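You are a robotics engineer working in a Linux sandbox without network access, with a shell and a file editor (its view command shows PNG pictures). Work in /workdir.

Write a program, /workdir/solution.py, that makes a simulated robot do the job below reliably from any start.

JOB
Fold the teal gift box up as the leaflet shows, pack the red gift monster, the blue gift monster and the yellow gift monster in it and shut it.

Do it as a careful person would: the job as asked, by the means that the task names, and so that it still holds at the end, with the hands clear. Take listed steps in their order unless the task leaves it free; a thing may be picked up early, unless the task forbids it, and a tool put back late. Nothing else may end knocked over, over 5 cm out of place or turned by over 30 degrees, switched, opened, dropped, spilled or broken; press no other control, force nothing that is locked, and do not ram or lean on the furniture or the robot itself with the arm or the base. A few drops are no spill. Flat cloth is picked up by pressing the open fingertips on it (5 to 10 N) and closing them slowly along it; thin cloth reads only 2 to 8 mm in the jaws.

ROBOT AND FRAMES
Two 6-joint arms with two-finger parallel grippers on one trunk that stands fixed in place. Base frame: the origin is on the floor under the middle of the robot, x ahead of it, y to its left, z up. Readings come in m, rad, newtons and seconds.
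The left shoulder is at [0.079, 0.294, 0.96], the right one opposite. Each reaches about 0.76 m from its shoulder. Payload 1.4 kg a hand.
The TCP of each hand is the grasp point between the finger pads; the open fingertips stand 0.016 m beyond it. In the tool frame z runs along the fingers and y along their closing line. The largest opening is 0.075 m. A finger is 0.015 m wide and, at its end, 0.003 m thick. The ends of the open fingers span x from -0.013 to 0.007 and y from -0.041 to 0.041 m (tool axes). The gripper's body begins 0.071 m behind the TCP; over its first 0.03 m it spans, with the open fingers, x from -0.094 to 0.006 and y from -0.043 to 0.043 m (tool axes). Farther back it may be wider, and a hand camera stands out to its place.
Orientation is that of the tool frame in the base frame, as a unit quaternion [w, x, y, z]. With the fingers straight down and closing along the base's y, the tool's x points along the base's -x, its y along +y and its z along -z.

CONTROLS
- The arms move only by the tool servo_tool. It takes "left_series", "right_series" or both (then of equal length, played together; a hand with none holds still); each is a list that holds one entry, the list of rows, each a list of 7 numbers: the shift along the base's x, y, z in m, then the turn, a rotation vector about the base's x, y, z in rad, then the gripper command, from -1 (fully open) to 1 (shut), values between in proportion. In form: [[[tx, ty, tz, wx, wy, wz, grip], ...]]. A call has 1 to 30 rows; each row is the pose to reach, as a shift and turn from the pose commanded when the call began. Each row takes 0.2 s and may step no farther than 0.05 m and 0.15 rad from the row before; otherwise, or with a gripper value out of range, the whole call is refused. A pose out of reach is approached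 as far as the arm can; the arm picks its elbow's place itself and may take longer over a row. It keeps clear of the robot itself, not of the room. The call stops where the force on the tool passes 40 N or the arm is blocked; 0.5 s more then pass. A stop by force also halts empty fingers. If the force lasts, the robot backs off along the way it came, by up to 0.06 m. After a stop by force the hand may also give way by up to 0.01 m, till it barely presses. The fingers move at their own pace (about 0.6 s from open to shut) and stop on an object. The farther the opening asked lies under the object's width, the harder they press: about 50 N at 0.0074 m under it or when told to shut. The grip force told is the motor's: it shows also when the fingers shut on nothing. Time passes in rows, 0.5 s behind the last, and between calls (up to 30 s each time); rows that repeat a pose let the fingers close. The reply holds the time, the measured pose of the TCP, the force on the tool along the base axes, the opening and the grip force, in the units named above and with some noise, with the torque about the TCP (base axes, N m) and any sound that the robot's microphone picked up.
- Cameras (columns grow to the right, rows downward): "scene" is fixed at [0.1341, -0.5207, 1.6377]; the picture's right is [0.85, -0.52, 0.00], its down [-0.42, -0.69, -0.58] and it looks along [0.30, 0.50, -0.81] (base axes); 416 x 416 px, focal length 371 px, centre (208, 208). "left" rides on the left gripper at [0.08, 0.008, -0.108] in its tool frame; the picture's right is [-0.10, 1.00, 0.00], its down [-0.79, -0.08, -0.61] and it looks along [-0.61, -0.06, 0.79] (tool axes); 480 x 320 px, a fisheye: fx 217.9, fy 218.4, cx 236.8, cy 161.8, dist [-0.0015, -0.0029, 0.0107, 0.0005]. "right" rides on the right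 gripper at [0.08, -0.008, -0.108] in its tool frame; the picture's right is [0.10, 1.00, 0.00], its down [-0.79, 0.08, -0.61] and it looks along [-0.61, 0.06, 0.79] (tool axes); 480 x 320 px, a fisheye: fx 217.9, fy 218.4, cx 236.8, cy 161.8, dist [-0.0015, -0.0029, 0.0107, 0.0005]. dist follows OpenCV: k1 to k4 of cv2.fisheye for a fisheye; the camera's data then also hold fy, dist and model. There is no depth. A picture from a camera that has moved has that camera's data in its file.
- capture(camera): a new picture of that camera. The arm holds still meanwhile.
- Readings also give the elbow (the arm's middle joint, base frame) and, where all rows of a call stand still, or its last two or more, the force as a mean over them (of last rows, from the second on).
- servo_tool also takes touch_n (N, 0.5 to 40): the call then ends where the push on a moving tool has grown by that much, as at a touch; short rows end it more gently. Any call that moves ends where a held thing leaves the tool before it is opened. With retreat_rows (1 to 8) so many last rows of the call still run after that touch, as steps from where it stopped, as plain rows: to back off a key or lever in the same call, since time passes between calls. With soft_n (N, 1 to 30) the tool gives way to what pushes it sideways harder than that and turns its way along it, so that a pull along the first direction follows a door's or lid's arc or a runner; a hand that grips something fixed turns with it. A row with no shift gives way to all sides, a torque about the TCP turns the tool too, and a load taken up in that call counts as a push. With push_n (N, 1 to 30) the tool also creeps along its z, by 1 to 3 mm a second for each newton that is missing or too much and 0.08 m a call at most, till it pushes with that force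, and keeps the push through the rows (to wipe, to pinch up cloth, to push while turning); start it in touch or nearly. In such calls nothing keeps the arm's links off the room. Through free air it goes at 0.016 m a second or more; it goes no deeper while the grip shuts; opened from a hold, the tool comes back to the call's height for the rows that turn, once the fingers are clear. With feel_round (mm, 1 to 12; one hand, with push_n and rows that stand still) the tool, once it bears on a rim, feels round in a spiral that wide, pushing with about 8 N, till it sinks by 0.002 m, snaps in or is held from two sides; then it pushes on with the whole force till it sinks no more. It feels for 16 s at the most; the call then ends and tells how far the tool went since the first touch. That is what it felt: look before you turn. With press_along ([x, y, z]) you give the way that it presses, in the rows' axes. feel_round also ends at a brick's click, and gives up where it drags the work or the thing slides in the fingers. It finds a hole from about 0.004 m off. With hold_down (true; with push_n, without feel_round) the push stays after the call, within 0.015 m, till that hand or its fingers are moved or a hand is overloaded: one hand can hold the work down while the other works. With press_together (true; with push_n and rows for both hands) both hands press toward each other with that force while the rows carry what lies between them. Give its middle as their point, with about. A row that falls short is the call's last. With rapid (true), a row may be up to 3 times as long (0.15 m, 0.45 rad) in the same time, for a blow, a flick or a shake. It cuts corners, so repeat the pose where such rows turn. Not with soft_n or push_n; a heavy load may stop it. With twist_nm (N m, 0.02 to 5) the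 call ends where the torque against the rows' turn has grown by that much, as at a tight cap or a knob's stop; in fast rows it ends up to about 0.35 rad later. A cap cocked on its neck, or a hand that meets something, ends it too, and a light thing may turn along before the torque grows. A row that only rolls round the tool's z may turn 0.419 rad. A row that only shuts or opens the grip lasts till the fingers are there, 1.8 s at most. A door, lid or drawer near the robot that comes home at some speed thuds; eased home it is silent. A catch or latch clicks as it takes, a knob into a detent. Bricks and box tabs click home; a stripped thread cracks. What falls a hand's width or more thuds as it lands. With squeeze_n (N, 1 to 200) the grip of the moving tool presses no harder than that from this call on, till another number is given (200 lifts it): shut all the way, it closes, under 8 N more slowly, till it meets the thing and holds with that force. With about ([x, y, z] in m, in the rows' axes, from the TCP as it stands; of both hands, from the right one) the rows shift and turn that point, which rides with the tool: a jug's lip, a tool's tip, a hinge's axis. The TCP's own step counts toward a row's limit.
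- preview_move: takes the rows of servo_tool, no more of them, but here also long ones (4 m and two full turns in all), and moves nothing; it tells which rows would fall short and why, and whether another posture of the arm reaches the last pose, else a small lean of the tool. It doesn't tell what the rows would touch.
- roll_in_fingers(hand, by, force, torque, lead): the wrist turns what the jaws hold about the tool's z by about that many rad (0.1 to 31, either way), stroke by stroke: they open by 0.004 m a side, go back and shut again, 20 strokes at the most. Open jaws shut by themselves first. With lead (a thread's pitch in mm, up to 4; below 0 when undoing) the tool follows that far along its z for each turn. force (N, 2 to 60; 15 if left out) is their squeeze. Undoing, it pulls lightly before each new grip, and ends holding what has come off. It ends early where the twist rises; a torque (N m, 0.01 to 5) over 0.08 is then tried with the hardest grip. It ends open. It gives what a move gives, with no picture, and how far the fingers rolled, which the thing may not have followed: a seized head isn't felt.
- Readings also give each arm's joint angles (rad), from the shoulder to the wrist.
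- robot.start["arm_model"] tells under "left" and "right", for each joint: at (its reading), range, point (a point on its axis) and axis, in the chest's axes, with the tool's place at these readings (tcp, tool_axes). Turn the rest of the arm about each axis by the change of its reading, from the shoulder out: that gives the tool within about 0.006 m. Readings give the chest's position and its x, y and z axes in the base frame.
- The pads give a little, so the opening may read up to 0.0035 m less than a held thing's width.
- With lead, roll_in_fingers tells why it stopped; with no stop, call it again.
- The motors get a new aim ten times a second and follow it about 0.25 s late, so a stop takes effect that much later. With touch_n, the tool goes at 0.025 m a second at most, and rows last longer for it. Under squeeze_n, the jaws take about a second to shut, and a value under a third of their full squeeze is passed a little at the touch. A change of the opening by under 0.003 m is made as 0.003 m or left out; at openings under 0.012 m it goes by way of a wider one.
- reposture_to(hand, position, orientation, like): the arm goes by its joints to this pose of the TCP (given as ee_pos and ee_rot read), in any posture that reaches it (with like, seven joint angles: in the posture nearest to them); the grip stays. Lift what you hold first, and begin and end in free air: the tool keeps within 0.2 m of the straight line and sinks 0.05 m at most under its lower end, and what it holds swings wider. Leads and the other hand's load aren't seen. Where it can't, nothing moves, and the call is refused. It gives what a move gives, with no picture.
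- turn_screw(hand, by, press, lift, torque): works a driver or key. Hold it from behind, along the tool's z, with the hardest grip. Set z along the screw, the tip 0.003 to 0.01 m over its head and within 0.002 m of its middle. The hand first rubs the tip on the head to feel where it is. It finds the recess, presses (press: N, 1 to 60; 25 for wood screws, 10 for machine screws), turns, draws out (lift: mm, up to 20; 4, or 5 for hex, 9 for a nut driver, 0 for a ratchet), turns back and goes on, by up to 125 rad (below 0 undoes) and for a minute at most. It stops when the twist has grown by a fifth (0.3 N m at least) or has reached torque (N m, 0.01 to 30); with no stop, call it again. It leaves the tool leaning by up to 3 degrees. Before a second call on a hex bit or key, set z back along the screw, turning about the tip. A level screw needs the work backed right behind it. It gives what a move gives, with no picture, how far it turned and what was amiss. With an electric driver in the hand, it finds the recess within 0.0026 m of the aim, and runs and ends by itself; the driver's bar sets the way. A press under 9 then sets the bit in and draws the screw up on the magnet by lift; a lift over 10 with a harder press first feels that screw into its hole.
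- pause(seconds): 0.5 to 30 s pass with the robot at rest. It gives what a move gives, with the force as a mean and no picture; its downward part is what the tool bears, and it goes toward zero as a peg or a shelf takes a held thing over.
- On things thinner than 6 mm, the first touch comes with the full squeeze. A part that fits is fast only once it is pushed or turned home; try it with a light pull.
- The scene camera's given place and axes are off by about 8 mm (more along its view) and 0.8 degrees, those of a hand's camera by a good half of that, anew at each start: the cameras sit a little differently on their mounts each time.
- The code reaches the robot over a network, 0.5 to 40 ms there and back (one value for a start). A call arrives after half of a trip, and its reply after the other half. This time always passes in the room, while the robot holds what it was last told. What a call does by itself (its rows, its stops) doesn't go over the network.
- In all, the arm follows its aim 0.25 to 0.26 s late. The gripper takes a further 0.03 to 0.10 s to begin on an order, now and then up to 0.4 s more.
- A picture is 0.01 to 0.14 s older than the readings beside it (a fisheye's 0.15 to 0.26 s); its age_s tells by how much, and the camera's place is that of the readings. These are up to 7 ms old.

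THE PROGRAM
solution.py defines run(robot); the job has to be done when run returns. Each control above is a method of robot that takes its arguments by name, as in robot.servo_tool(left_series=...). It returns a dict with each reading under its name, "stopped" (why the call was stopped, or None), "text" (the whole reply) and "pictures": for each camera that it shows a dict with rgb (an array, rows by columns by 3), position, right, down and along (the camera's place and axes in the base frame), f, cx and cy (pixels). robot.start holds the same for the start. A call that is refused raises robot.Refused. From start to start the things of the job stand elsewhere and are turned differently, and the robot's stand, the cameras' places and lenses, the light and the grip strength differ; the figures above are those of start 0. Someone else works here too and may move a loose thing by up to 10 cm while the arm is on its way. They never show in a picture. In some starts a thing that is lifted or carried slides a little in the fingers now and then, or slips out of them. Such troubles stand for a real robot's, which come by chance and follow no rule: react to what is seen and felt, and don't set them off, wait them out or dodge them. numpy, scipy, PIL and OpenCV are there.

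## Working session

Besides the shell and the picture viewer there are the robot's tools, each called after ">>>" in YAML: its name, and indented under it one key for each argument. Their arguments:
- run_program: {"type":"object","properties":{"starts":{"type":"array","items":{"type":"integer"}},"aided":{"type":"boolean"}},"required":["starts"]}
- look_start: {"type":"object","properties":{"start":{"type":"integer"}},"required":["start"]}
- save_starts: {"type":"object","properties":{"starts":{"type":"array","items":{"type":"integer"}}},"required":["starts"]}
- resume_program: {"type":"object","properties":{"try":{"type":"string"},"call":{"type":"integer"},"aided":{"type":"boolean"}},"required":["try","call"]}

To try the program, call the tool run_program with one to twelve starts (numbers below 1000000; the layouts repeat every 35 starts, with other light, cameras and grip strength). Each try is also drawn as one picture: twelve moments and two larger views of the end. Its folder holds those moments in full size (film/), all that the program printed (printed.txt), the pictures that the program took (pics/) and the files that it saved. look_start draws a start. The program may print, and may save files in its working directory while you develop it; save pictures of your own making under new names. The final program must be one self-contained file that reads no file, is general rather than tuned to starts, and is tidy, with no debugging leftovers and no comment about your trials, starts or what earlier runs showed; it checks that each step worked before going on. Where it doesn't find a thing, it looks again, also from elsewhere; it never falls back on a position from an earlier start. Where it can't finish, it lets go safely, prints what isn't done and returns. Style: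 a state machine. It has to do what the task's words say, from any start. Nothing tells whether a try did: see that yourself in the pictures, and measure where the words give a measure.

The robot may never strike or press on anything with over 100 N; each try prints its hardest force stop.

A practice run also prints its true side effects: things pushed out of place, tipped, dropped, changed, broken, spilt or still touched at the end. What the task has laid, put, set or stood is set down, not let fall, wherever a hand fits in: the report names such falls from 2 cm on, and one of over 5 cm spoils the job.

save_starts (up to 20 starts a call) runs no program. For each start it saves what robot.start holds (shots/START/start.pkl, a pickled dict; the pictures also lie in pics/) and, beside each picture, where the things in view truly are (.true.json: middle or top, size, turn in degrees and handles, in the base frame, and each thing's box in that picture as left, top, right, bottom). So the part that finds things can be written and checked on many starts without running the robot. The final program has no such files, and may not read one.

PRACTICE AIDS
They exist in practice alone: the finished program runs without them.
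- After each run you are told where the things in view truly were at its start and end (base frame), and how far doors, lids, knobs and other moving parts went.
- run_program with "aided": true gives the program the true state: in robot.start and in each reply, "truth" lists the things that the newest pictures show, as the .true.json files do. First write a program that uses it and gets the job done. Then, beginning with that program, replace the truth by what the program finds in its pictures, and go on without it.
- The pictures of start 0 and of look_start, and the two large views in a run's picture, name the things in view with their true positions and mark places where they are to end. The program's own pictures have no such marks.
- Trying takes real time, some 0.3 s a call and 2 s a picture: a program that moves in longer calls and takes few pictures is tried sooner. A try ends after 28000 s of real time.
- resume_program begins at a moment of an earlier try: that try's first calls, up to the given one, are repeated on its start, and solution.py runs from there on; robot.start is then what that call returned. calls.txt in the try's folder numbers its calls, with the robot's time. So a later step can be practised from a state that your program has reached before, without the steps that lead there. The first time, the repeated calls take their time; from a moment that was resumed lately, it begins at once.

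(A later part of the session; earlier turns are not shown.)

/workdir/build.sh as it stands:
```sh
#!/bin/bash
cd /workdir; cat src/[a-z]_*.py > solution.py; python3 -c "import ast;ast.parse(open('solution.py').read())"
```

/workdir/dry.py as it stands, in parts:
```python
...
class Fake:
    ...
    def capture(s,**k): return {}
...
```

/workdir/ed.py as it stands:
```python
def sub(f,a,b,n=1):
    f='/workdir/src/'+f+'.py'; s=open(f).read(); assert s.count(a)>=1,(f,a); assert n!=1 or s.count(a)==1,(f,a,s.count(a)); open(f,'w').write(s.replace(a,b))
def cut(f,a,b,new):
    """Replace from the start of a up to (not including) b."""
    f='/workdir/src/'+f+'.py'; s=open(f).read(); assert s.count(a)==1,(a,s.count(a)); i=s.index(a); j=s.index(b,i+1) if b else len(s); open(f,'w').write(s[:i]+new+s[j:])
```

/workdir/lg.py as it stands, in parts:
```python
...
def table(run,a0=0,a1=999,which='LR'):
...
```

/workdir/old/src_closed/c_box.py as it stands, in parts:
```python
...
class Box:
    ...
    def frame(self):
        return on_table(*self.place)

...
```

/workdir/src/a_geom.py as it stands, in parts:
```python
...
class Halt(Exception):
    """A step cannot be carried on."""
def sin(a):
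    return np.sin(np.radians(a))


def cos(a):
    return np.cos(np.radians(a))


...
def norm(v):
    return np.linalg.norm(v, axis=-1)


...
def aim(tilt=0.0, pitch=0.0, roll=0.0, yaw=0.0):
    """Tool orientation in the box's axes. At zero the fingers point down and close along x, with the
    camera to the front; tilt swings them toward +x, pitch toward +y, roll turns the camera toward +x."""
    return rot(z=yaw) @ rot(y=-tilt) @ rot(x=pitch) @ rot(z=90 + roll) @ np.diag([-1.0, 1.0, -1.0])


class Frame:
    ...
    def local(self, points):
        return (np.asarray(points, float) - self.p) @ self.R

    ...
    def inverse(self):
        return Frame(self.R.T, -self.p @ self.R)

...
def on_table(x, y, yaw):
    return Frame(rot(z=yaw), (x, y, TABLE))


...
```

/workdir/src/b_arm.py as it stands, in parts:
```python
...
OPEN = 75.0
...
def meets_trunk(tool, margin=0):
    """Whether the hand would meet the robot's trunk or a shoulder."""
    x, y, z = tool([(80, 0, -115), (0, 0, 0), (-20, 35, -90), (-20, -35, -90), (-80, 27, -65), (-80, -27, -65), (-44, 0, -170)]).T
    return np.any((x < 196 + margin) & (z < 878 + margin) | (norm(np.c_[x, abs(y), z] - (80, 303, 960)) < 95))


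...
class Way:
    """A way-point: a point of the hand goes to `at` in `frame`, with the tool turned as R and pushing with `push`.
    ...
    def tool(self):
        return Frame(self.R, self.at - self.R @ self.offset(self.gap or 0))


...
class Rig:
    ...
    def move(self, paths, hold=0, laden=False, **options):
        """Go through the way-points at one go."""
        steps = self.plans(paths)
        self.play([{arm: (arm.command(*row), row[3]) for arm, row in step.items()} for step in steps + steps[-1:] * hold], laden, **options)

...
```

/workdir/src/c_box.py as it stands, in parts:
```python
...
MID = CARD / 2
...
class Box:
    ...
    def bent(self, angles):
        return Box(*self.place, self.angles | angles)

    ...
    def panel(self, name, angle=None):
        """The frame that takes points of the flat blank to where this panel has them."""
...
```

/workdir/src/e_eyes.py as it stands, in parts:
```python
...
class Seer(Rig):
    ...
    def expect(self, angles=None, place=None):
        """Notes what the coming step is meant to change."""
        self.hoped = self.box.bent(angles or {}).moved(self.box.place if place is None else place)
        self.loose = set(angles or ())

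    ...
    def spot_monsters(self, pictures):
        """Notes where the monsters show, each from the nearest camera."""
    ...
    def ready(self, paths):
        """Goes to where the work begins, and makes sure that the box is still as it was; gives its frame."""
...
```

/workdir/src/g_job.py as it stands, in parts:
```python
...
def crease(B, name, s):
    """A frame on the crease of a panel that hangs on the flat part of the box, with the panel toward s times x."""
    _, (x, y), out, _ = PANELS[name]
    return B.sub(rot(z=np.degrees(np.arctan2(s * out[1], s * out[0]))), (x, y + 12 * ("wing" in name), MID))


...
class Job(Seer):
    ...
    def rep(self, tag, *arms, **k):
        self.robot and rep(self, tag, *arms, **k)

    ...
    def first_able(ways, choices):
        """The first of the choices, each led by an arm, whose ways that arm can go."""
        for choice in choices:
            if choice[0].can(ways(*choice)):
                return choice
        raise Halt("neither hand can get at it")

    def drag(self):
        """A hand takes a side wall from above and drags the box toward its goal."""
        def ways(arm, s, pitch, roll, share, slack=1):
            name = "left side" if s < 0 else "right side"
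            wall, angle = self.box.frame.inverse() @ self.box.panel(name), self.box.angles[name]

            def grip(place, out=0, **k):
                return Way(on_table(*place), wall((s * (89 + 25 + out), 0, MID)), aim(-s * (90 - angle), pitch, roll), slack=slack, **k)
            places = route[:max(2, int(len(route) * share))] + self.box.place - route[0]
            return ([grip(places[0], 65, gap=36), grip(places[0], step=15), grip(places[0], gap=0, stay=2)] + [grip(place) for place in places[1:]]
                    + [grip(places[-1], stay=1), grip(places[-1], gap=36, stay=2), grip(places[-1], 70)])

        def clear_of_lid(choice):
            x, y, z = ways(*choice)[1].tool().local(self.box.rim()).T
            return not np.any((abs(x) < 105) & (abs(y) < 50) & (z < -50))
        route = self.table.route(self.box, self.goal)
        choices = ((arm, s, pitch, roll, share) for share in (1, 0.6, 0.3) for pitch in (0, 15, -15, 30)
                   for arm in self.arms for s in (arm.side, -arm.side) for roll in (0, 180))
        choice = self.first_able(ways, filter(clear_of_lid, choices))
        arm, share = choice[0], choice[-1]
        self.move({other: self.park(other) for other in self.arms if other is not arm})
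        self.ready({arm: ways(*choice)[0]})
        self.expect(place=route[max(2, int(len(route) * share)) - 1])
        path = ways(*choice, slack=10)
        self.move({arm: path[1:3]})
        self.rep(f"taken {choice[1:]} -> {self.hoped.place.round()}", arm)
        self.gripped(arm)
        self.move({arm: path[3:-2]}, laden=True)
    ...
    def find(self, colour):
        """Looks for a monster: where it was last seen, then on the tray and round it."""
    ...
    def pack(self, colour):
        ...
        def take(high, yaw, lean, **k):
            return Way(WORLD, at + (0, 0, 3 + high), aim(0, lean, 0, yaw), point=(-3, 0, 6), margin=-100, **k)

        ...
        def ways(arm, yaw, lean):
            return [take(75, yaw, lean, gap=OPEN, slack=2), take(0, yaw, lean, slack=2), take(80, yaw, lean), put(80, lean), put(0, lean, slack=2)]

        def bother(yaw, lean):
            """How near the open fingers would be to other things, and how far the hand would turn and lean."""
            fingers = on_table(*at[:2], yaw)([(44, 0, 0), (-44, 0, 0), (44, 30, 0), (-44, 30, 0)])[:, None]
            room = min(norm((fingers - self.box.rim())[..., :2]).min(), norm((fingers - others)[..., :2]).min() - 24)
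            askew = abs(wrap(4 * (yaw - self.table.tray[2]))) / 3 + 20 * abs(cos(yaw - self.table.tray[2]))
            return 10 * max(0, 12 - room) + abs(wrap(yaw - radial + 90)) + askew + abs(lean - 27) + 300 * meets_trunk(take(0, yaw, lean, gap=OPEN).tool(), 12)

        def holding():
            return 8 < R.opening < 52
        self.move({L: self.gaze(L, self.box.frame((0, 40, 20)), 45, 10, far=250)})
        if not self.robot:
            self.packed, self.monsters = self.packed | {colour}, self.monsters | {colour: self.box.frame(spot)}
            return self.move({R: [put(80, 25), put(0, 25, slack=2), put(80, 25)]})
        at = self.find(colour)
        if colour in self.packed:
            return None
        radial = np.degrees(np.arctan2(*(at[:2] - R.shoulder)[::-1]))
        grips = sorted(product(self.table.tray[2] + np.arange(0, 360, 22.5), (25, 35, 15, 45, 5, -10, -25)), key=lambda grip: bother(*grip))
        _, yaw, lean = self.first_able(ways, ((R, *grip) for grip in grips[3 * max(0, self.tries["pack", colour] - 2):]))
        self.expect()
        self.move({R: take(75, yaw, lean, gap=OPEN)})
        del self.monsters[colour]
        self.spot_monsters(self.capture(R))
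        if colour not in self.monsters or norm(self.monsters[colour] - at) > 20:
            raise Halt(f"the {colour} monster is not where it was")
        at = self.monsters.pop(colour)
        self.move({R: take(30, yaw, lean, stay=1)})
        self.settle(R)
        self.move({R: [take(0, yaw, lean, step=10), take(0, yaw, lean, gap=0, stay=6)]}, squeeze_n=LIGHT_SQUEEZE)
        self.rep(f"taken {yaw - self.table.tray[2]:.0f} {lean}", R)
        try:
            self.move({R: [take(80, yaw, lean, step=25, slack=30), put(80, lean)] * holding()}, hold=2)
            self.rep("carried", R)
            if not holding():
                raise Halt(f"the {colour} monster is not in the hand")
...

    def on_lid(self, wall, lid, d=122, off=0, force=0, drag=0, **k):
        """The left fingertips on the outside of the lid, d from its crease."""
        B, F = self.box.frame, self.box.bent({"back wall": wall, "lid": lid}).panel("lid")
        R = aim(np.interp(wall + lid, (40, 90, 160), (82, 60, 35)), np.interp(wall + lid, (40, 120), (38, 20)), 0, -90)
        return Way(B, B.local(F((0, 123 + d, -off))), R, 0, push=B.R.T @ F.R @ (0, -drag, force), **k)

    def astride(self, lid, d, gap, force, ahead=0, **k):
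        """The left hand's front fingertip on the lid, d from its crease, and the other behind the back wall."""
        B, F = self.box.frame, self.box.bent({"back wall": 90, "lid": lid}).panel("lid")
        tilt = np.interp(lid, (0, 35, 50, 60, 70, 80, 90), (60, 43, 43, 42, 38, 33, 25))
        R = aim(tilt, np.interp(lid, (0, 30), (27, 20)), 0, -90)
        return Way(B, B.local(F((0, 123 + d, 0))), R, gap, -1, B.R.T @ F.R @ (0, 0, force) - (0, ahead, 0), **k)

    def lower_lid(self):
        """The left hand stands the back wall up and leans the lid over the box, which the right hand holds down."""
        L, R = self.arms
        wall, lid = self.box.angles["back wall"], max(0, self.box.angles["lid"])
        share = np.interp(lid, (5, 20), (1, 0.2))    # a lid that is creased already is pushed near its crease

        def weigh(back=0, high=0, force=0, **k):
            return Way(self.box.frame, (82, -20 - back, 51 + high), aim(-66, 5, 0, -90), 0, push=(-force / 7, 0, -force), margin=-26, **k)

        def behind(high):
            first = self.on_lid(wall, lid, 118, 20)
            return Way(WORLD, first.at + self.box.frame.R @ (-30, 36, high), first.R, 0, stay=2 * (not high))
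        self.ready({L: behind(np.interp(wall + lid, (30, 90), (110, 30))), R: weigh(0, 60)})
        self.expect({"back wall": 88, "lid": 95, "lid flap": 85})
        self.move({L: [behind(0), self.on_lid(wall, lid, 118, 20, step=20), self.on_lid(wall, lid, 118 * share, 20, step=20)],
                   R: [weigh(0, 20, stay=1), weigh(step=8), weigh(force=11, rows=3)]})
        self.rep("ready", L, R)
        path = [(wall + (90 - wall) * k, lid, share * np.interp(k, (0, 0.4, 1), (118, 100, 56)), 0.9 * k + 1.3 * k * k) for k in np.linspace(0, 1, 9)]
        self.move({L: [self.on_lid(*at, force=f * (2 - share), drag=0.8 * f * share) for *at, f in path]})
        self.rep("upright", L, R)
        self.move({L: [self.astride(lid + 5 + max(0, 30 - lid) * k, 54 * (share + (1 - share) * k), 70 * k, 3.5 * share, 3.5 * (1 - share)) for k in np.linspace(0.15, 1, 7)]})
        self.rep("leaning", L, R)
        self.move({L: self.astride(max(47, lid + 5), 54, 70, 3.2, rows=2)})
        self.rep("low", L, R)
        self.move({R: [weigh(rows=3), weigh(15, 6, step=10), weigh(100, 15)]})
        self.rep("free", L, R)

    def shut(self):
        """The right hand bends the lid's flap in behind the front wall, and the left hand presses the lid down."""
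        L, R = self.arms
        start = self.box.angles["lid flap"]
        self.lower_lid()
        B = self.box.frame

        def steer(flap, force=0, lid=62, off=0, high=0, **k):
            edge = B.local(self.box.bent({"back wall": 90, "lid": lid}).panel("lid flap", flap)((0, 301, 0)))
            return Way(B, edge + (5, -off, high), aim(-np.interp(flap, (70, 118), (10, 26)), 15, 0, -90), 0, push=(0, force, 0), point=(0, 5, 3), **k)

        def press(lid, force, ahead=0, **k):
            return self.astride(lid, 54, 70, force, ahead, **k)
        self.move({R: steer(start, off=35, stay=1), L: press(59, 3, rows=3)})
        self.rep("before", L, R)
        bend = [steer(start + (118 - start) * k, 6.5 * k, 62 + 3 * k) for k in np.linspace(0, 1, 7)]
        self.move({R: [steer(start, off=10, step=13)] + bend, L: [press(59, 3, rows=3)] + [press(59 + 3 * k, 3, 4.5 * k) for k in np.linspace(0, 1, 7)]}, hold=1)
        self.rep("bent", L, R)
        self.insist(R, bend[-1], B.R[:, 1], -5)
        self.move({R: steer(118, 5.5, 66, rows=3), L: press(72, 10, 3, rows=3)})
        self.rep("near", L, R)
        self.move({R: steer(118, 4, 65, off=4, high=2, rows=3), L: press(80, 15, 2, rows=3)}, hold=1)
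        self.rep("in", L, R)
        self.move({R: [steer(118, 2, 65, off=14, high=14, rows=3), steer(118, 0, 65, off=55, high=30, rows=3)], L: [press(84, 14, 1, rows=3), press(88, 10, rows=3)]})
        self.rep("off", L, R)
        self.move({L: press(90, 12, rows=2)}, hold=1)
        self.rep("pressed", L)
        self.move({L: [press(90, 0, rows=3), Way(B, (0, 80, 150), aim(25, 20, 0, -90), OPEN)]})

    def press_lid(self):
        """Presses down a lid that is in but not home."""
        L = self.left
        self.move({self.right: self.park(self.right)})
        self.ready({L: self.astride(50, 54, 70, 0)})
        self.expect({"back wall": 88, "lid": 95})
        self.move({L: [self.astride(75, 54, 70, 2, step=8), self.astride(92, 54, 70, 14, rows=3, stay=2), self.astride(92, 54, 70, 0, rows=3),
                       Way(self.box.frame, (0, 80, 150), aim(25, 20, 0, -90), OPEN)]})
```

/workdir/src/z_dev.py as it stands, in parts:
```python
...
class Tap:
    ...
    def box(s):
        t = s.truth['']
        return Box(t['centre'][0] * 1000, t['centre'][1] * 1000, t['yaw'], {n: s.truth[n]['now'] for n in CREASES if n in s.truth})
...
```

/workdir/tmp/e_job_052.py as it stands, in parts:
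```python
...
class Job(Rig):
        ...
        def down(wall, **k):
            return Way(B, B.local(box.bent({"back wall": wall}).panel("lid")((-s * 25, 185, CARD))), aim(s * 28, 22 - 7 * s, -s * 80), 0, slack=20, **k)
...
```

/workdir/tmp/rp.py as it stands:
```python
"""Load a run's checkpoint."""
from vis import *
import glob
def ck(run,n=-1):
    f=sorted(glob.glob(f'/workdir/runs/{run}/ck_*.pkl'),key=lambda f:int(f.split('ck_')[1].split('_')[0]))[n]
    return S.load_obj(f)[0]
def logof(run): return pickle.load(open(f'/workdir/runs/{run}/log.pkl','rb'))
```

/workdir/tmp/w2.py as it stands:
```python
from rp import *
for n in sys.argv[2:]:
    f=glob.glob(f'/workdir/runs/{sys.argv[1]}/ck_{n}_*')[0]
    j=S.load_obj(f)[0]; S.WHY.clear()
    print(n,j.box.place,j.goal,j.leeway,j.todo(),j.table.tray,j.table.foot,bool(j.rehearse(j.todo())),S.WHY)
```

```bash
cd /workdir; cat > tmp/e1.py <<'E'
import sys; sys.path.insert(0,'/workdir')
from ed import *
cut('g_job','''    def drag(self):''','''        arm, share = choice[0], choice[-1]''','''    def drag(self):
        """A hand takes a wall from above and drags the box toward its goal: a side, or the front if the lid stands in the way."""
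        def ways(arm, s, pitch, roll, share, slack=1):
            name = "left side" if s < 0 else "right side"
            wall, angle = self.box.frame.inverse() @ self.box.panel(name), self.box.angles[name]

            def grip(place, out=0, **k):
                at, R = (wall((s * (89 + 25 + out), 0, MID)), aim(-s * (90 - angle), pitch, roll)) if s else ((0, -70, 32 + out), aim(0, pitch, roll, -90))
                return Way(on_table(*place), at, R, slack=slack, **k)
            places = route[:max(2, int(len(route) * share))] + self.box.place - route[0]
            return ([grip(places[0], 65, gap=36), grip(places[0], step=15), grip(places[0], gap=0, stay=2)] + [grip(place) for place in places[1:]]
                    + [grip(places[-1], stay=1), grip(places[-1], gap=36, stay=2), grip(places[-1], 70)])
        route, lid_up = self.table.route(self.box, self.goal), self.box.angles["lid"] > 20
        choice = self.first_able(ways, ((arm, s, pitch, roll, share) for share in (1, 0.6, 0.3) for pitch in (0, 15, -15, 30)
                                        for arm in self.arms for s in ([0] if lid_up else [arm.side, -arm.side]) for roll in (0, 180)))
''')
sub('g_job','''            return [take(75, yaw, lean, gap=OPEN, slack=2)''','''            return [take(75, yaw, lean, gap=wide, slack=2)''')
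sub('g_job','''on_table(*at[:2], yaw)([(44, 0, 0), (-44, 0, 0), (44, 30, 0), (-44, 30, 0)])[:, None]''','''on_table(*at[:2], yaw)(list(product((wide / 2 + 6, -wide / 2 - 6), (0, 20), [0])))[:, None]''')
sub('g_job','''meets_trunk(take(0, yaw, lean, gap=OPEN).tool(), 12)

''','''meets_trunk(take(0, yaw, lean, gap=wide).tool(), 12)

        def aimed(at):
            """Where to grip a monster that shows here, and how wide to open; in the box the fingers must pass the walls."""
            x, y, z = self.box.frame.local(at)
            return (self.box.frame((np.clip(x, -42, 42), np.clip(y, -38, 40), z)), 56) if abs(x) < 85 and abs(y) < 70 else (at, OPEN)

''')
sub('g_job','''        at = self.find(colour)
''','''        at, wide = aimed(self.find(colour))
''')
sub('g_job','''        self.move({R: take(75, yaw, lean, gap=OPEN)})
        del self.monsters[colour]
        self.spot_monsters(self.capture(R))
        if colour not in self.monsters or norm(self.monsters[colour] - at) > 20:
            raise Halt(f"the {colour} monster is not where it was")
        at = self.monsters.pop(colour)
        self.move({R: take(30, yaw, lean, stay=1)})''','''        self.move({R: take(75, yaw, lean, gap=OPEN)})
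        seen = self.monsters.pop(colour)
        self.spot_monsters(self.capture(R))
        if colour not in self.monsters or norm(self.monsters[colour] - seen) > 20:
            raise Halt(f"the {colour} monster is not where it was")
        at, wide = aimed(self.monsters.pop(colour))
        self.move({R: take(45 if wide < OPEN else 30, yaw, lean, gap=wide, stay=1)})''')
E
python3 tmp/e1.py && sh build.sh && cd tmp && python3 w2.py 093_start63 520; sed -n '/def monster/,/^$/p;' ../src/d_sight.py; cat ../dry.py | head -50
```

```text
520 [437.252 103.767  -8.274] [370 115  10] 61 ('shut',) [ 450. -110.   69.] [681. 741.] True []
    def monster(self, colour, table):
        """The middle of the monster of this colour, if it shows whole on the table; else None."""
        balance = np.median(np.vstack([self.rgb[(self.wood > 0) & (self.rgb[..., 0] < 245)], WOOD]), 0)
        r, g, b = np.moveaxis(self.rgb * WOOD / WOOD[0] * balance[0] / balance, -1, 0)
        tinted = {"red": (r > 1.7 * g + 8) & (b > 0.6 * g), "blue": (b > 1.45 * r + 8) & (b > 1.25 * g), "yellow": (b < 0.54 * g - 4) & (g > 0.5 * r)}
        pure = g - b > 0.44 * r if colour == "yellow" else tinted[colour]    # orange is not yellow
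        uv = self.project(CELLS + (0, 0, MONSTER))
        cells = np.uint8(at_pixels(cv2.morphologyEx(np.uint8(tinted[colour]), cv2.MORPH_OPEN, disc(1)), uv) * table.holds(CELLS))
        blobs, found = cells * cv2.connectedComponents(cv2.morphologyEx(cells, cv2.MORPH_CLOSE, disc(2)))[1], []
        for blob in np.unique(blobs)[1:]:
            hull = cv2.moments(cv2.convexHull(np.float32(CELLS[blobs == blob, :2])))
            middle = np.array([hull["m10"], hull["m01"], (TABLE + MONSTER) * hull["m00"]]) / (hull["m00"] + 1e-6)
            around = middle + [(32 * cos(a), 32 * sin(a), 0) for a in range(0, 360, 30)]
            if 700 < hull["m00"] < 3600 and at_pixels(pure, uv[blobs == blob]).mean() > 0.5 and at_pixels(self.clear, self.project(around)).all():
                found.append((hull["m00"], *middle))
        return np.array(max(found)[1:]) if found else None

"""Dry run of the whole machine: ideal arms, every step works."""
import sys,os,io,contextlib,pickle; sys.path[:0]=['/workdir','/workdir/tmp']
from view import *
from layouts import layout
from scipy.spatial import cKDTree
from functools import lru_cache
def skin(P,d=9):
    h=ConvexHull(P); out=[]
    for a,b,c in P[h.simplices]:
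        n=int(max(S.norm(a-b),S.norm(a-c),S.norm(b-c))/d)+1
        out+=[a+(b-a)*i/n+(c-a)*j/n for i in range(n+1) for j in range(n+1-i)]
    out=np.array(out); return out[np.unique(np.round(out/6),axis=0,return_index=True)[1]]
@lru_cache(None)
def hand_pts(g): return np.vstack([skin(p) for p in hand_parts(g)])
def flat(poly):
    p=np.array(poly,np.float32); G=np.stack(np.meshgrid(*[np.linspace(a,b,int((b-a)/6)+2) for a,b in zip(p.min(0),p.max(0))]),-1).reshape(-1,2)
    G=G[[cv2.pointPolygonTest(p,(float(x),float(y)),True)>-0.5 for x,y in G]]; return np.c_[G,np.full(len(G),1.5)]
FL={n:flat(p[3]) for n,p in S.PANELS.items()}
EDGE={0:335,7:325,9:155,15:180,23:240,26:110,33:240,6:250,17:250,27:250}
FOOT=pickle.load(open("/workdir/tmp/foot.pkl","rb")) if os.path.exists("/workdir/tmp/foot.pkl") else {}
class Fake:
    Refused=Exception
    def __init__(s,n): s.start=start(n); s.frames=[]; s.rows=0; s.near={}
    def capture(s,**k): return {}
    def state(s): return ''
def table_of(n):
    l=layout(n); T=S.Table.__new__(S.Table); T.tray=np.r_[l['tray'].mean(0),l['yaw']+90]; T.edge=EDGE.get(n,min(190,S.Box(*l['box']).rim()[:,0].min()-5)); T.foot=FOOT.get(n,np.array([T.edge+560]*2)); T.wall=l['tray'][:,1].max()+770
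    return T
def dry(n,first=None,box=None,setup=None,until=None,check=True,jitter=(0,0,0)):
    f=Fake(n); job=S.Job(f); l=layout(n); f.job=job; job.box=job.hoped=box or S.Box(*l['box']); job.table=table_of(n); job.left.room=job.table.wall-110
    job.sightings=[] if first else [[job.box]]; f.transit=False; f.state='start'; job.clicks=2; f.M=l['M'].copy(); f.log=[]
    def near(k,d):
        if d<f.near.get(k,(1e9,))[0]: f.near[k]=(round(d),f.state,f.frames[-1][0] if f.frames else '')
    def send(rows):
        for a,p in rows[-1].items(): a.sent_q=p[0]; a.sent=a.chain.pose(p[0]); a.q=a.goal.copy(); a.before=a.q; a.opening=max(a.gap,2)
        f.rows+=len(rows)+2.5; job.reply=f.start|dict(stopped=None,right_finger_force=12); return len(rows)
    def rep(tag,*a,**k): f.frames.append((tag,[(a.pose(),a.gap) for a in job.arms],job.box,[a.chain.links(a.q)[1][[1,2,3,4,5]] for a in job.arms],f.state))
    def plans(paths,old=job.plans):
        st=old(paths)
        if not check: return st
        tree=cKDTree(np.vstack([f.transit.panel(k)(p) for k,p in FL.items()])) if f.transit else None
        for i,step in enumerate(st):
            H=[(a.pose(step[a][0]),step[a][3]) if a in step else (a.pose(a.goal),a.gap) for a in job.arms]; P=[F(hand_pts(round(g/15)*15)) for F,g in H]
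            if S.norm(H[0][0].p-H[1][0].p)<300: near('hands',cKDTree(P[0][::2]).query(P[1][::2],distance_upper_bound=60)[0].min())
            for a,p in zip(job.arms,P):
                if a not in step: continue
                if tree and i>0: near('box '+f.state.split()[0]+f.kind,tree.query(p,distance_upper_bound=40)[0].min())
                if not f.state.startswith('pack') and len(f.M): near('toy',(S.norm((np.abs(p[:,None]-f.M)-(15,15,8)).clip(0))-10).min())
                near('leaflet',job.table.leaflet-(p[:,0]-0.3*(p[:,2]-740)).max()); near('wall',job.table.wall-max(p[:,1].max(),a.chain.links(step[a][0])[1][:,1].max()+50))
        return st
```

```bash
cd /workdir; sed -i 's/-wide \/ 2 - 6), (0, 20), \[0\])/-wide \/ 2 - 6), (0, 30), [0])/' src/g_job.py; grep -c "(0, 30), \[0\]" src/g_job.py; sh build.sh; python3 -c "import solution"
```

```text
1
```

>>> resume_program:
  try: "093_start63"
  call: 516
  aided: true

```text
start 63: the program ran to its end; ended at 1095 s after 134 calls; force stops 0; side effects: none; picture: runs/095_start63/film.png
truly, at the start (base frame, m): teal gift box middle [0.335, 0.264, 0.741], turned -22.0 degrees; gift monster middle [0.47, -0.03, 0.76], turned 161.0 degrees; teal gift box inside top [0.336, 0.265, 0.743], turned -22.0 degrees; gift monster middle [0.443, -0.106, 0.759], turned 161.0 degrees; gift monster middle [0.417, -0.182, 0.76], turned 161.0 degrees; teal gift box front wall middle [0.299, 0.172, 0.741], turned to -0.0 degrees (shut 90.0, open 0.0); teal gift box wall top middle [0.289, 0.146, 0.741], turned to -0.0 degrees (shut 90.0, open 0.0); teal gift box right side middle [0.441, 0.222, 0.741], turned to 0.0 degrees (shut 90.0, open 0.0); teal gift box right front ear middle [0.404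, 0.129, 0.741], turned to -0.0 degrees (shut 90.0, open 0.0); teal gift box inner wall middle [0.279, 0.12, 0.741], turned to -0.0 degrees (shut 90.0, open 0.0); teal gift box left side middle [0.23, 0.305, 0.741], turned to 0.0 degrees (shut 90.0, open 0.0); teal gift box left front ear middle [0.193, 0.213, 0.741], turned to -0.0 degrees (shut 90.0, open 0.0); teal gift box back wall middle [0.372, 0.355, 0.741], turned to -0.0 degrees (shut 90.0, open 0.0); teal gift box right back ear middle [0.477, 0.313, 0.741], turned to 0.0 degrees (shut 90.0, open 0.0); teal gift box left back ear middle [0.266, 0.397, 0.741], turned to 0.0 degrees (shut 90.0, open 0.0); teal gift box lid middle [0.406, 0.442, 0.741], turned to 0.0 degrees (shut 90.0, open 0.0)
truly, at the end (base frame, m): teal gift box middle [0.423, 0.122, 0.741], turned -4.0 degrees; gift monster middle [0.376, 0.165, 0.759], turned 161.0 degrees; teal gift box inside top [0.423, 0.124, 0.743], turned -4.0 degrees; gift monster middle [0.47, 0.156, 0.758], turned 164.0 degrees; gift monster middle [0.419, 0.114, 0.759], turned 170.0 degrees; teal gift box lid flap middle [0.427, 0.177, 0.921], turned to 56.6 degrees (shut 90.0, open 0.0); teal gift box lid middle [0.429, 0.211, 0.847], turned to 51.2 degrees (shut 90.0, open 0.0); teal gift box left lid wing middle [0.345, 0.198, 0.846], turned to 94.4 degrees (shut 90.0, open 0.0); teal gift box wall top middle [0.418, 0.052, 0.791], turned to 81.7 degrees (shut 90.0, open 0.0); teal gift box right lid wing middle [0.511, 0.187, 0.846], turned to 94.6 degrees (shut 90.0, open 0.0); teal gift box left back ear middle [0.367, 0.197, 0.765], turned to 89.3 degrees (shut 90.0, open 0.0); teal gift box front wall middle [0.418, 0.048, 0.766], turned to 89.5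 degrees (shut 90.0, open 0.0); teal gift box back wall middle [0.429, 0.212, 0.761], turned to 51.7 degrees (shut 90.0, open 0.0); teal gift box inner wall middle [0.418, 0.055, 0.767], turned to 97.4 degrees (shut 90.0, open 0.0); teal gift box right back ear middle [0.489, 0.189, 0.765], turned to 89.3 degrees (shut 90.0, open 0.0); teal gift box left side middle [0.335, 0.129, 0.766], turned to 91.4 degrees (shut 90.0, open 0.0)
truly, parts that move: teal gift box front wall turns from 90 (shut) to 0 (open) degrees: -0 at the start, -0 to 90.2 on the way, 89.5 at the end; teal gift box wall top turns from 90 (shut) to 0 (open) degrees: -0 at the start, -0 to 81.8 on the way, 81.7 at the end; teal gift box right side turns from 90 (shut) to 0 (open) degrees: 0 at the start, 0 to 91.3 on the way, 91.3 at the end; teal gift box right front ear turns from 90 (shut) to 0 (open) degrees: -0 at the start, -0 to -0 on the way, -0 at the end; teal gift box inner wall turns from 90 (shut) to 0 (open) degrees: -0 at the start, -0 to 97.4 on the way, 97.4 at the end; teal gift box left side turns from 90 (shut) to 0 (open) degrees: 0 at the start, 0 to 91.5 on the way, 91.4 at the end; teal gift box left front ear turns from 90 (shut) to 0 (open) degrees: -0 at the start, -0 to -0 on the way, -0 at the end; teal gift box back wall turns from 90 (shut) to 0 (open) degrees: -0 at the start, -0 to 90.7 on the way, 51.7 at the end
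```

```bash
cd /workdir; cat > f.sh <<'E'
#!/bin/sh
# last-stage lines of a run
cat /workdir/runs/$1*/out.txt | sed -E 's/ (FW|WT|IW|LS|RS|LFE|RFE|LBE|RBE|LLW|RLW)[=:][^ ]+//g; s/ t0//' | grep -v READY | cut -c1-${2:-180}
E
chmod +x f.sh; ./f.sh 095 | head -70
```

```text
resume (0.0, '/workdir/runs/093_start63/ck_516_907.60.pkl')
520 LOOK [ 7.4 -3.4 -0.3] 65014 18 | box [430 107 741] -8 BW=51 LID=47 LF=67
520 MON r[-48, 26] b[42, 33] y[-48, -27] ['blue', 'red'] | [-46, 30, 19] [43, 37, 18] [-42, -36, 19]
== pack yellow after call 520 t=910.4
524 MON r[-52, 32] b[41, 39] y[-48, -35] ['blue', 'red'] | [-46, 30, 19] [43, 37, 18] [-42, -36, 19]
527 MON r[-52, 32] b[41, 39] y[-49, -24] ['blue', 'red'] | [-46, 30, 19] [43, 37, 18] [-42, -36, 19]
531 taken 270 25: R tip(-44 -25 8) err(-2 -2 -4) F(-0 -0 2) g31.9 | box [429 107 741] -8 BW=51 LID=47 LF=67
532 carried: R tip(-2 -8 88) err(-1 1 -3) F(-0 -0 1) g28.8 | box [429 107 741] -8 BW=47 LID=46 LF=67
534 LOOK [ 5.9 -1.4  0.1] 34972 275 | box [429 107 741] -8 BW=47 LID=46 LF=67
538 put: R tip(-2 -13 9) err(-1 -4 -2) F(-0 1 1) g28.8 | box [429 107 741] -8 BW=47 LID=46 LF=67
539 open: R tip(-3 -13 9) err(-2 -4 -2) F(-0 1 1) g55.7 | box [429 107 741] -8 BW=47 LID=46 LF=67
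544 LOOK [ 6.9 -2.2 -0.4] 65588 1206 LF:67/62 | box [429 107 741] -8 BW=47 LID=45 LF=62
544 MON r[-49, 29] b[42, 35] y[-6, -28] ['blue', 'red'] | [-46, 31, 19] [43, 37, 18] [0, -26, 19]
== pack yellow after call 544 t=943.7
548 MON r[-49, 29] b[41, 37] y[-7, -23] ['blue', 'red'] | [-46, 31, 19] [43, 37, 18] [0, -26, 19]
551 MON r[-53, 12] b[38, 32] y[-6, -13] ['blue', 'red', 'yellow'] | [-46, 31, 19] [43, 37, 18] [0, -26, 19]
555 taken 248 45: R tip(-1 -7 11) err(2 2 -3) F(-3 -4 5) g0.2 | box [425 107 741] -8 BW=46 LID=44 LF=62
556 carried: R tip(-1 -7 11) err(2 2 -3) F(-3 -4 5) g0.2 | box [425 107 741] -8 BW=46 LID=44 LF=62
   HALT 556 the yellow monster is not in the hand
565 LOOK [ 6.7 -2.2 -0.7] 86252 1964 LF:67/62 | box [418 104 741] -6 BW=46 LID=44 LF=62
565 MON r[-47, 31] b[43, 35] y[-24, -31] ['blue', 'red'] | [-46, 31, 19] [44, 37, 18] [-21, -40, 19]
== pack yellow after call 565 t=972.2
569 MON r[-51, 30] b[39, 38] y[-26, -39] ['blue', 'red'] | [-46, 31, 19] [44, 37, 18] [-21, -40, 19]
572 MON r[-51, 30] b[39, 38] y[-26, -35] ['blue', 'red'] | [-46, 31, 19] [44, 37, 18] [-21, -40, 19]
576 taken 270 5: R tip(-31 -44 4) err(-4 -7 -9) F(-0 0 6) g34.1 | box [417 105 741] -6 BW=44 LID=43 LF=64
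577 carried: R tip(-1 -13 87) err(-0 -3 -3) F(0 1 -1) g30.8 | box [417 105 741] -6 BW=44 LID=43 LF=64
579 LOOK [ 6.  -1.  -0.7] 33647 148 | box [417 105 741] -6 BW=44 LID=43 LF=64
583 put: R tip(-5 -15 5) err(-4 -4 -5) F(0 1 0) g30.8 | box [417 105 741] -6 BW=44 LID=43 LF=64
584 open: R tip(-8 -13 5) err(-7 -3 -5) F(1 0 0) g55.9 | box [421 105 741] -6 BW=44 LID=43 LF=64
589 LOOK [ 6.8 -2.9 -0.5] 66086 1384 | box [421 105 741] -6 BW=44 LID=43 LF=64
589 MON r[-52, 37] b[43, 36] y[-6, -8] ['blue', 'red', 'yellow'] | [-50, 38, 19] [43, 37, 18] [-4, -8, 19]
== shut after call 589 t=1005.5
594 ready: L tip(-7 128 56) err(-7 -3 -3) F(0 0 -0) g0.0 R tip(78 -19 46) err(-4 1 -5) F(-1 -0 -11) g0.0 | box [422 105 741] -6 BW=44 LID=43 LF=64
595 upright: L tip(4 63 65) err(3 -4 5) F(-0 -2 -4) g0.0 R tip(79 -20 46) err(-3 0 -5) F(-1 0 -11) g0.0 | box [422 105 741] -6 BW=89 LID=58 LF=64
596 leaning: L tip(2 45 89) err(2 -14 24) F(1 -2 -6) g70.0 R tip(78 -20 45) err(-3 0 -6) F(-1 0 -12) g0.0 | box [422 105 741] -5 BW=84 LID=66 LF=54
597 low: L tip(2 46 88) err(2 -14 23) F(1 -0 -8) g69.7 R tip(78 -20 45) err(-3 0 -6) F(-1 0 -12) g0.0 | box [422 105 741] -5 BW=83 LID=66 LF=54
598 free: L tip(2 46 88) err(2 -14 23) F(1 -0 -8) g69.7 R tip(84 -122 64) err(2 -2 -2) F(-1 -1 0) g0.0 | box [422 105 741] -5 BW=84 LID=68 LF=53
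599 before: L tip(3 39 81) err(3 -14 24) F(1 -1 -10) g69.5 R tip(7 -116 74) err(-2 1 -4) F(-0 -1 1) g0.0 | box [422 105 741] -6 BW=90 LID=84 LF=49
600 bent: L tip(3 39 80) err(3 -13 25) F(2 -6 -12) g69.5 R tip(6 -64 62) err(-2 -14 8) F(2 12 -6) g0.0 | box [423 106 741] -6 BW=88 LID=88 LF=31
601 insisted: R tip(13 -18 86) err(5 30 29) F(0 2 -2) g0.0 | box [423 103 741] -6 BW=90 LID=86 LF=36
602 near: L tip(3 32 78) err(3 -18 29) F(2 -4 -16) g69.3 R tip(12 -21 75) err(3 28 21) F(0 1 -2) g0.0 | box [423 102 741] -6 BW=91 LID=86 LF=36
603 in: L tip(3 31 76) err(3 -18 32) F(3 -3 -23) g69.1 R tip(6 -30 69) err(-2 22 11) F(0 -0 -1) g0.0 | box [423 102 741] -6 BW=91 LID=86 LF=36
604 off: L tip(6 30 74) err(6 -20 34) F(4 0 -19) g69.3 R tip(6 -102 85) err(-2 2 -0) F(0 -1 -0) g0.0 | box [424 102 741] -6 BW=90 LID=86 LF=36
605 pressed: L tip(6 30 72) err(5 -20 34) F(4 1 -21) g69.1 | box [424 102 741] -6 BW=90 LID=86 LF=36
610 LOOK [ 5.4 -1.6 -0.3] 68063 0 LF:59/55 | box [421 111 741] -5 BW=52 LID=51 LF=55
610 MON r[-53, 34] b[42, 33] y[-8, -11] ['blue', 'red', 'yellow'] | [-51, 39, 19] [44, 38, 18] [-3, -7, 19]
== shut after call 610 t=1036.0
615 ready: L tip(-8 116 63) err(-8 -3 -5) F(1 1 0) g0.0 R tip(78 -18 45) err(-4 2 -6) F(-1 -1 -11) g0.0 | box [421 111 741] -5 BW=52 LID=51 LF=55
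616 upright: L tip(-1 65 65) err(-1 -1 6) F(1 -3 -6) g0.0 R tip(79 -18 46) err(-3 2 -5) F(-1 -0 -12) g0.0 | box [421 111 741] -5 BW=88 LID=56 LF=62
617 leaning: L tip(-1 41 91) err(-1 -14 31) F(3 -4 -9) g69.7 R tip(79 -18 45) err(-3 2 -6) F(-1 -0 -12) g0.0 | box [421 111 741] -5 BW=90 LID=53 LF=66
618 low: L tip(-1 42 90) err(-1 -13 30) F(2 -2 -11) g69.3 R tip(79 -18 45) err(-3 2 -6) F(-1 -0 -12) g0.0 | box [421 111 741] -5 BW=90 LID=53 LF=66
619 free: L tip(-0 42 85) err(-0 -14 25) F(1 0 -7) g69.7 R tip(86 -122 65) err(4 -2 -1) F(-0 1 0) g0.0 | box [421 111 741] -5 BW=86 LID=77 LF=52
620 before: L tip(-0 39 81) err(-0 -14 24) F(1 0 -8) g69.3 R tip(8 -119 79) err(-0 2 -3) F(0 -0 -0) g0.0 | box [422 111 741] -5 BW=90 LID=84 LF=50
621 bent: L tip(-1 36 81) err(-1 -16 25) F(2 -5 -11) g69.5 R tip(15 -19 80) err(6 29 24) F(-0 2 -2) g0.0 | box [422 111 741] -5 BW=91 LID=86 LF=35
622 near: L tip(1 32 78) err(1 -18 30) F(2 -5 -17) g69.3 R tip(10 -22 73) err(2 26 19) F(0 1 -1) g0.0 | box [423 108 741] -5 BW=91 LID=86 LF=36
623 in: L tip(1 31 75) err(1 -18 32) F(3 -3 -22) g68.9 R tip(8 -29 70) err(-0 23 12) F(0 -0 -0) g0.0 | box [423 108 741] -5 BW=91 LID=86 LF=36
624 off: L tip(4 30 73) err(4 -20 34) F(4 -0 -20) g69.1 R tip(6 -103 83) err(-3 2 -3) F(-0 -2 2) g0.0 | box [424 108 741] -5 BW=91 LID=86 LF=36
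625 pressed: L tip(3 30 72) err(3 -20 34) F(4 1 -20) g68.9 | box [424 108 741] -5 BW=91 LID=86 LF=36
630 LOOK [ 6.2 -1.6 -1. ] 67751 2 | box [422 115 741] -4 BW=52 LID=51 LF=56
630 MON r[-53, 34] b[42, 34] y[-9, -14] ['blue', 'red', 'yellow'] | [-49, 40, 19] [45, 36, 18] [-3, -8, 19]
== shut after call 630 t=1065.3
635 ready: L tip(-8 116 64) err(-8 -3 -4) F(2 0 0) g0.0 R tip(78 -19 46) err(-4 1 -5) F(-1 -0 -12) g0.0 | box [423 115 741] -4 BW=52 LID=51 LF=56
636 upright: L tip(-1 63 65) err(-1 -3 6) F(1 -3 -6) g0.0 R tip(78 -19 46) err(-4 1 -5) F(-1 -0 -12) g0.0 | box [423 115 741] -4 BW=86 LID=62 LF=59
637 leaning: L tip(-2 41 90) err(-2 -14 30) F(3 -4 -10) g69.5 R tip(78 -19 46) err(-4 1 -6) F(-1 -0 -12) g0.0 | box [423 115 741] -4 BW=86 LID=63 LF=58
638 low: L tip(-1 42 90) err(-1 -13 30) F(3 -3 -11) g69.5 R tip(78 -19 46) err(-4 1 -6) F(-1 -0 -12) g0.0 | box [423 115 741] -4 BW=86 LID=63 LF=58
639 free: L tip(-1 40 85) err(-1 -15 25) F(1 1 -7) g69.7 R tip(83 -121 65) err(1 -1 -1) F(-1 -1 -0) g0.0 | box [423 115 741] -4 BW=86 LID=78 LF=52
640 before: L tip(-1 36 82) err(-1 -17 24) F(1 1 -7) g69.3 R tip(7 -119 80) err(-1 1 -2) F(0 -0 -0) g0.0 | box [423 115 741] -4 BW=88 LID=86 LF=47
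641 bent: L tip(-1 34 81) err(-1 -18 25) F(1 -4 -10) g69.5 R tip(13 -18 81) err(4 30 25) F(-0 1 -1) g0.0 | box [423 115 741] -4 BW=91 LID=86 LF=33
642 near: L tip(-1 31 78) err(-1 -18 29) F(2 -5 -18) g69.3 R tip(12 -19 79) err(3 29 25) F(-0 1 -1) g0.0 | box [424 114 741] -5 BW=91 LID=86 LF=33
643 in: L tip(-2 31 75) err(-2 -18 32) F(3 -4 -24) g68.9 R tip(7 -29 72) err(-2 23 14) F(1 0 -1) g0.0 | box [424 114 741] -5 BW=91 LID=86 LF=33
```

```bash
cd /workdir; cat > tmp/e1.py <<'E'
import sys; sys.path.insert(0,'/workdir')
from ed import *
cut('g_job','''    def on_lid(self''','''        self.rep("before", L, R)''','''    def on_lid(self, wall, lid, d=122, off=0, force=0, drag=0, **k):
        """The left fingertips on the outside of the lid, d from its crease."""
        B, F = self.box.frame, self.box.bent({"back wall": wall, "lid": lid}).panel("lid")
        R = aim(np.interp(wall + lid, (40, 90, 160), (82, 60, 35)), np.interp(wall + lid, (40, 120), (38, 20)), 0, -90)
        return Way(B, B.local(F((0, 123 + d, -off))), R, 0, push=B.R.T @ F.R @ (0, -drag, force), **k)

    def astride(self, lid, force, ahead=0, gap=70, **k):
        """The left hand's front fingertip on the lid, and the other behind the back wall."""
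        B, F = self.box.frame, self.box.bent({"back wall": 90, "lid": lid}).panel("lid")
        tilt = np.interp(lid, (0, 35, 50, 60, 70, 80, 90), (60, 43, 43, 42, 38, 33, 25))
        R = aim(tilt, np.interp(lid, (0, 30), (27, 20)), 0, -90)
        return Way(B, B.local(F((0, 177, 0))), R, gap, -1, B.R.T @ F.R @ (0, 0, force) - (0, ahead, 0), **k)

    def lower_lid(self, force):
        """The left hand stands the back wall up and leans the lid over the box, which the right hand holds down."""
        L, R = self.arms
        wall, lid = self.box.angles["back wall"], max(0, self.box.angles["lid"])

        def weigh(back=0, high=0, force=0, **k):
            return Way(self.box.frame, (82, -20 - back, 51 + high), aim(-66, 5, 0, -90), 0, push=(-force / 7, 0, -force), margin=-26, **k)

        def shifted(way, *by):
            way.at = way.at + self.box.frame.R @ by
            return way

        def fresh():
            """Shut fingers raise a lid that is still straight by its far end, and open as they bend it."""
            rise = [(wall + (90 - wall) * k, lid, np.interp(k, (0, 0.4, 1), (118, 100, 56)), 0.9 * k + 1.3 * k * k) for k in np.linspace(0, 1, 9)]
            return [[shifted(self.on_lid(wall, lid, 118, 20), -30, 36, np.interp(wall + lid, (30, 90), (110, 30)))],
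                    [shifted(self.on_lid(wall, lid, 118, 20, stay=2), -30, 36, 0), self.on_lid(wall, lid, 118, 20, step=20)],
                    [self.on_lid(*at, force=f, drag=0.8 * f) for *at, f in rise],
                    [self.astride(lid + 5 + (30 - lid) * k, 3.5, gap=70 * k) for k in np.linspace(0.15, 1, 7)] + [self.astride(47, 3.2, rows=2)]]

        def creased():
            """Open fingers come from behind at a lid that has been bent before."""
            back = 70 + 49 * cos(wall) + (80 - 49 * sin(wall)) * cos(wall + lid) / sin(wall + lid)
            return [[shifted(self.astride(55, 0), 0, max(back, 20) + np.interp(wall + lid, (50, 100), (110, 40)), 95)],
                    [shifted(self.astride(55, 0, step=20, stay=1), 0, max(back, 20), 0)],
                    [shifted(self.astride(55, 0.8 * force * k, np.sin(np.pi * k)), 0, max(back, 20) * (1 - k), 0) for k in np.linspace(0.1, 1, 10)]]
        paths = creased if lid > 12 else fresh
        self.ready({L: paths()[0], R: weigh(0, 60)})
        self.expect({"back wall": 88, "lid": 95, "lid flap": 85})
        self.move({L: paths()[1], R: [weigh(0, 20, stay=1), weigh(step=8), weigh(force=11, rows=3)]})
        self.rep("ready", L, R)
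        for path in paths()[2:]:
            self.move({L: path})
            self.rep("leaning", L, R)
        self.move({R: [weigh(rows=3), weigh(15, 6, step=10), weigh(100, 15)]})
        self.rep("free", L, R)

    def shut(self):
        """The right hand bends the lid's flap in behind the front wall, and the left hand presses the lid down."""
        L, R = self.arms
        start, press = self.box.angles["lid flap"], self.astride
        firm = np.interp(self.box.angles["lid"], (25, 50), (3, 1.9))    # a lid that has been shut before gives more easily
        self.lower_lid(firm)
        B = self.box.frame

        def steer(flap, force=0, lid=62, off=0, high=0, **k):
            edge = B.local(self.box.bent({"back wall": 90, "lid": lid}).panel("lid flap", flap)((0, 301, 0)))
            return Way(B, edge + (5, -off, high), aim(-np.interp(flap, (70, 118), (10, 26)), 15, 0, -90), 0, push=(0, force, 0), point=(0, 5, 3), **k)
        self.move({R: steer(start, off=35, stay=1), L: press(59, firm, rows=3)})
''')
sub('g_job','L: [press(59, 3, rows=3)] + [press(59 + 3 * k, 3, 4.5 * k)','L: [press(59, firm, rows=3)] + [press(59 + 3 * k, firm, 4.5 * k)')
sub('g_job','self.astride(50, 54, 70, 0)','self.astride(50, 0)')
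sub('g_job','self.astride(75, 54, 70, 2, step=8), self.astride(92, 54, 70, 14, rows=3, stay=2), self.astride(92, 54, 70, 0, rows=3)','self.astride(75, 2, step=8), self.astride(92, 14, rows=3, stay=2), self.astride(92, 0, rows=3)')
E
python3 tmp/e1.py && sh build.sh && cd tmp && python3 w2.py 093_start63 500 520;  python3 w2.py 095_start63 589 610; ls ../runs/095_start63 | tr '\n' ' '
```

```text
500 [432.185 127.014 -11.571] [430 130 -10] 59 ('shut',) [ 450. -110.   69.] [681. 741.] True []
520 [437.252 103.767  -8.274] [370 115  10] 61 ('shut',) [ 450. -110.   69.] [681. 741.] True []
589 [427.764 102.101  -6.469] [430 130 -10] 59 ('shut',) [ 450. -110.   69.] [681. 741.] True []
610 [426.361 109.395  -5.345] [430 130 -10] 59 ('shut',) [ 450. -110.   69.] [681. 741.] True []
calls.txt ck_520_910.40.pkl ck_540_939.40.pkl ck_544_943.70.pkl ck_559_966.40.pkl ck_565_972.20.pkl ck_585_1001.20.pkl ck_589_1005.50.pkl ck_606_1033.40.pkl ck_610_1036.00.pkl ck_626_1062.50.pkl ck_630_1065.30.pkl ck_646_1091.90.pkl ck_650_1094.80.pkl film film.png log.pkl looks.pkl out.txt pics printed.txt solution.py 
```

>>> resume_program:
  try: "095_start63"
  call: 589
  aided: true

```text
start 63: the program ran to its end; ended at 1032 s after 18 calls; force stops 0; side effects: none; picture: runs/096_start63/film.png
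truly, at the start (base frame, m): teal gift box middle [0.335, 0.264, 0.741], turned -22.0 degrees; gift monster middle [0.47, -0.03, 0.76], turned 161.0 degrees; teal gift box inside top [0.336, 0.265, 0.743], turned -22.0 degrees; gift monster middle [0.443, -0.106, 0.759], turned 161.0 degrees; gift monster middle [0.417, -0.182, 0.76], turned 161.0 degrees; teal gift box front wall middle [0.299, 0.172, 0.741], turned to -0.0 degrees (shut 90.0, open 0.0); teal gift box wall top middle [0.289, 0.146, 0.741], turned to -0.0 degrees (shut 90.0, open 0.0); teal gift box right side middle [0.441, 0.222, 0.741], turned to 0.0 degrees (shut 90.0, open 0.0); teal gift box right front ear middle [0.404, 0.129, 0.741], turned to -0.0 degrees (shut 90.0, open 0.0); teal gift box inner wall middle [0.279, 0.12, 0.741], turned to -0.0 degrees (shut 90.0, open 0.0); teal gift box left side middle [0.23, 0.305, 0.741], turned to 0.0 degrees (shut 90.0, open 0.0); teal gift box left front ear middle [0.193, 0.213, 0.741], turned to -0.0 degrees (shut 90.0, open 0.0); teal gift box back wall middle [0.372, 0.355, 0.741], turned to -0.0 degrees (shut 90.0, open 0.0); teal gift box right back ear middle [0.477, 0.313, 0.741], turned to 0.0 degrees (shut 90.0, open 0.0); teal gift box left back ear middle [0.266, 0.397, 0.741], turned to 0.0 degrees (shut 90.0, open 0.0); teal gift box lid middle [0.406, 0.442, 0.741], turned to 0.0 degrees (shut 90.0, open 0.0)
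truly, at the end (base frame, m): teal gift box wall top middle [0.417, 0.025, 0.791], turned to 81.8 degrees (shut 90.0, open 0.0); teal gift box front wall middle [0.417, 0.022, 0.766], turned to 89.5 degrees (shut 90.0, open 0.0); teal gift box inner wall middle [0.417, 0.029, 0.767], turned to 97.3 degrees (shut 90.0, open 0.0); teal gift box lid flap middle [0.417, 0.033, 0.766], turned to 85.5 degrees (shut 90.0, open 0.0); teal gift box back wall middle [0.426, 0.171, 0.766], turned to 87.6 degrees (shut 90.0, open 0.0); teal gift box lid middle [0.422, 0.103, 0.788], turned to 94.2 degrees (shut 90.0, open 0.0); gift tray middle [0.443, -0.119, 0.745], turned 162.0 degrees; teal gift box left lid wing middle [0.339, 0.106, 0.77], turned to 95.4 degrees (shut 90.0, open 0.0); teal gift box left side middle [0.333, 0.101, 0.766], turned to 91.5 degrees (shut 90.0, open 0.0); teal gift box right side middle [0.51, 0.09, 0.766], turned to 91.1 degrees (shut 90.0, open 0.0); gift box leaflet middle [0.788, 0.159, 0.873], turned -98.0 degrees; orange jumper middle [0.563, -0.387, 0.769], its own corners (two of the hem, then the upper outer ends) [[0.669, -0.394, 0.744], [0.465, -0.457, 0.743], [0.509, -0.398, 0.743], [0.56, -0.336, 0.743]], the middle of its top edge [0.594, -0.441, 0.741], 17% lying open
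truly, parts that move: teal gift box front wall turns from 90 (shut) to 0 (open) degrees: -0 at the start, -0 to 89.5 on the way, 89.5 at the end; teal gift box wall top turns from 90 (shut) to 0 (open) degrees: -0 at the start, -0 to 81.8 on the way, 81.8 at the end; teal gift box right side turns from 90 (shut) to 0 (open) degrees: 0 at the start, 0 to 91.1 on the way, 91.1 at the end; teal gift box right front ear turns from 90 (shut) to 0 (open) degrees: -0 at the start, -0 to -0 on the way, -0 at the end; teal gift box inner wall turns from 90 (shut) to 0 (open) degrees: -0 at the start, -0 to 97.3 on the way, 97.3 at the end; teal gift box left side turns from 90 (shut) to 0 (open) degrees: 0 at the start, 0 to 91.5 on the way, 91.5 at the end; teal gift box left front ear turns from 90 (shut) to 0 (open) degrees: -0 at the start, -0 to -0 on the way, -0 at the end; teal gift box back wall turns from 90 (shut) to 0 (open) degrees: -0 at the start, -0 to 90.6 on the way, 87.6 at the end
```

```bash
cd /workdir; ./f.sh 096 | head -70; head -3 runs/095_start63/calls.txt; tail -2 runs/095_start63/calls.txt
```

```text
resume (0.0, '/workdir/runs/095_start63/ck_589_1005.50.pkl')
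== shut after call 589 t=1005.5
594 ready: L tip(-4 163 55) err(-3 -1 -4) F(0 -0 -1) g70.0 R tip(79 -20 46) err(-3 0 -5) F(-1 0 -11) g0.0 | box [422 105 741] -6 BW=44 LID=43 LF=64
595 leaning: L tip(-9 69 53) err(-8 12 -5) F(3 -8 -7) g69.5 R tip(79 -19 46) err(-3 1 -5) F(-1 0 -12) g0.0 | box [422 105 741] -5 BW=91 LID=57 LF=62
596 free: L tip(-5 59 54) err(-5 3 -4) F(1 -2 -1) g69.7 R tip(84 -120 61) err(2 0 -5) F(-1 -1 0) g0.0 | box [425  96 741] -3 BW=90 LID=58 LF=62
597 before: L tip(-6 56 52) err(-5 1 -4) F(1 -1 -2) g70.0 R tip(9 -118 72) err(0 -0 -6) F(0 -0 -0) g0.0 | box [424  95 741] -2 BW=90 LID=63 LF=62
598 bent: L tip(-7 54 51) err(-6 0 -3) F(1 -6 -4) g69.5 R tip(7 -53 52) err(-2 -3 -3) F(0 6 1) g0.0 | box [424  95 741] -3 BW=87 LID=68 LF=117
599 near: L tip(-6 53 50) err(-6 2 2) F(2 -9 -17) g70.0 R tip(7 -57 47) err(-2 -7 -6) F(-0 6 -0) g0.0 | box [424  95 741] -3 BW=89 LID=67 LF=116
600 in: L tip(-6 52 45) err(-6 2 3) F(2 -7 -23) g70.2 R tip(5 -65 43) err(-3 -11 -14) F(-0 4 1) g0.0 | box [424  95 741] -3 BW=90 LID=73 LF=111
601 off: L tip(-8 55 36) err(-7 3 -2) F(1 -1 -13) g70.2 R tip(10 -105 84) err(2 -1 -1) F(0 1 -1) g0.0 | box [421  96 741] -4 BW=88 LID=94 LF=85
602 pressed: L tip(-7 55 36) err(-7 3 -1) F(1 -1 -16) g70.2 | box [421  96 741] -4 BW=89 LID=94 LF=86
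607 LOOK [ 5.8 -3.6 -0.4] 46951 7 | box [422  96 741] -4? BW=88 LID=94 LF=86
607 MON r[-52, 49] b[43, 44] y[-8, 1] ['blue', 'red', 'yellow'] | [-51, 38, 19] [44, 37, 18] [-4, -9, 19]
== END ('done',) after call 607 t=1031.5 real=47 cpu=1 box [422  96 741] -4? BW=88 LID=94 LF=86
1 2.8 s servo_tool
2 4.4 s pause
3 4.4 s capture
649 1094.8 s capture
650 1094.9 s capture
```

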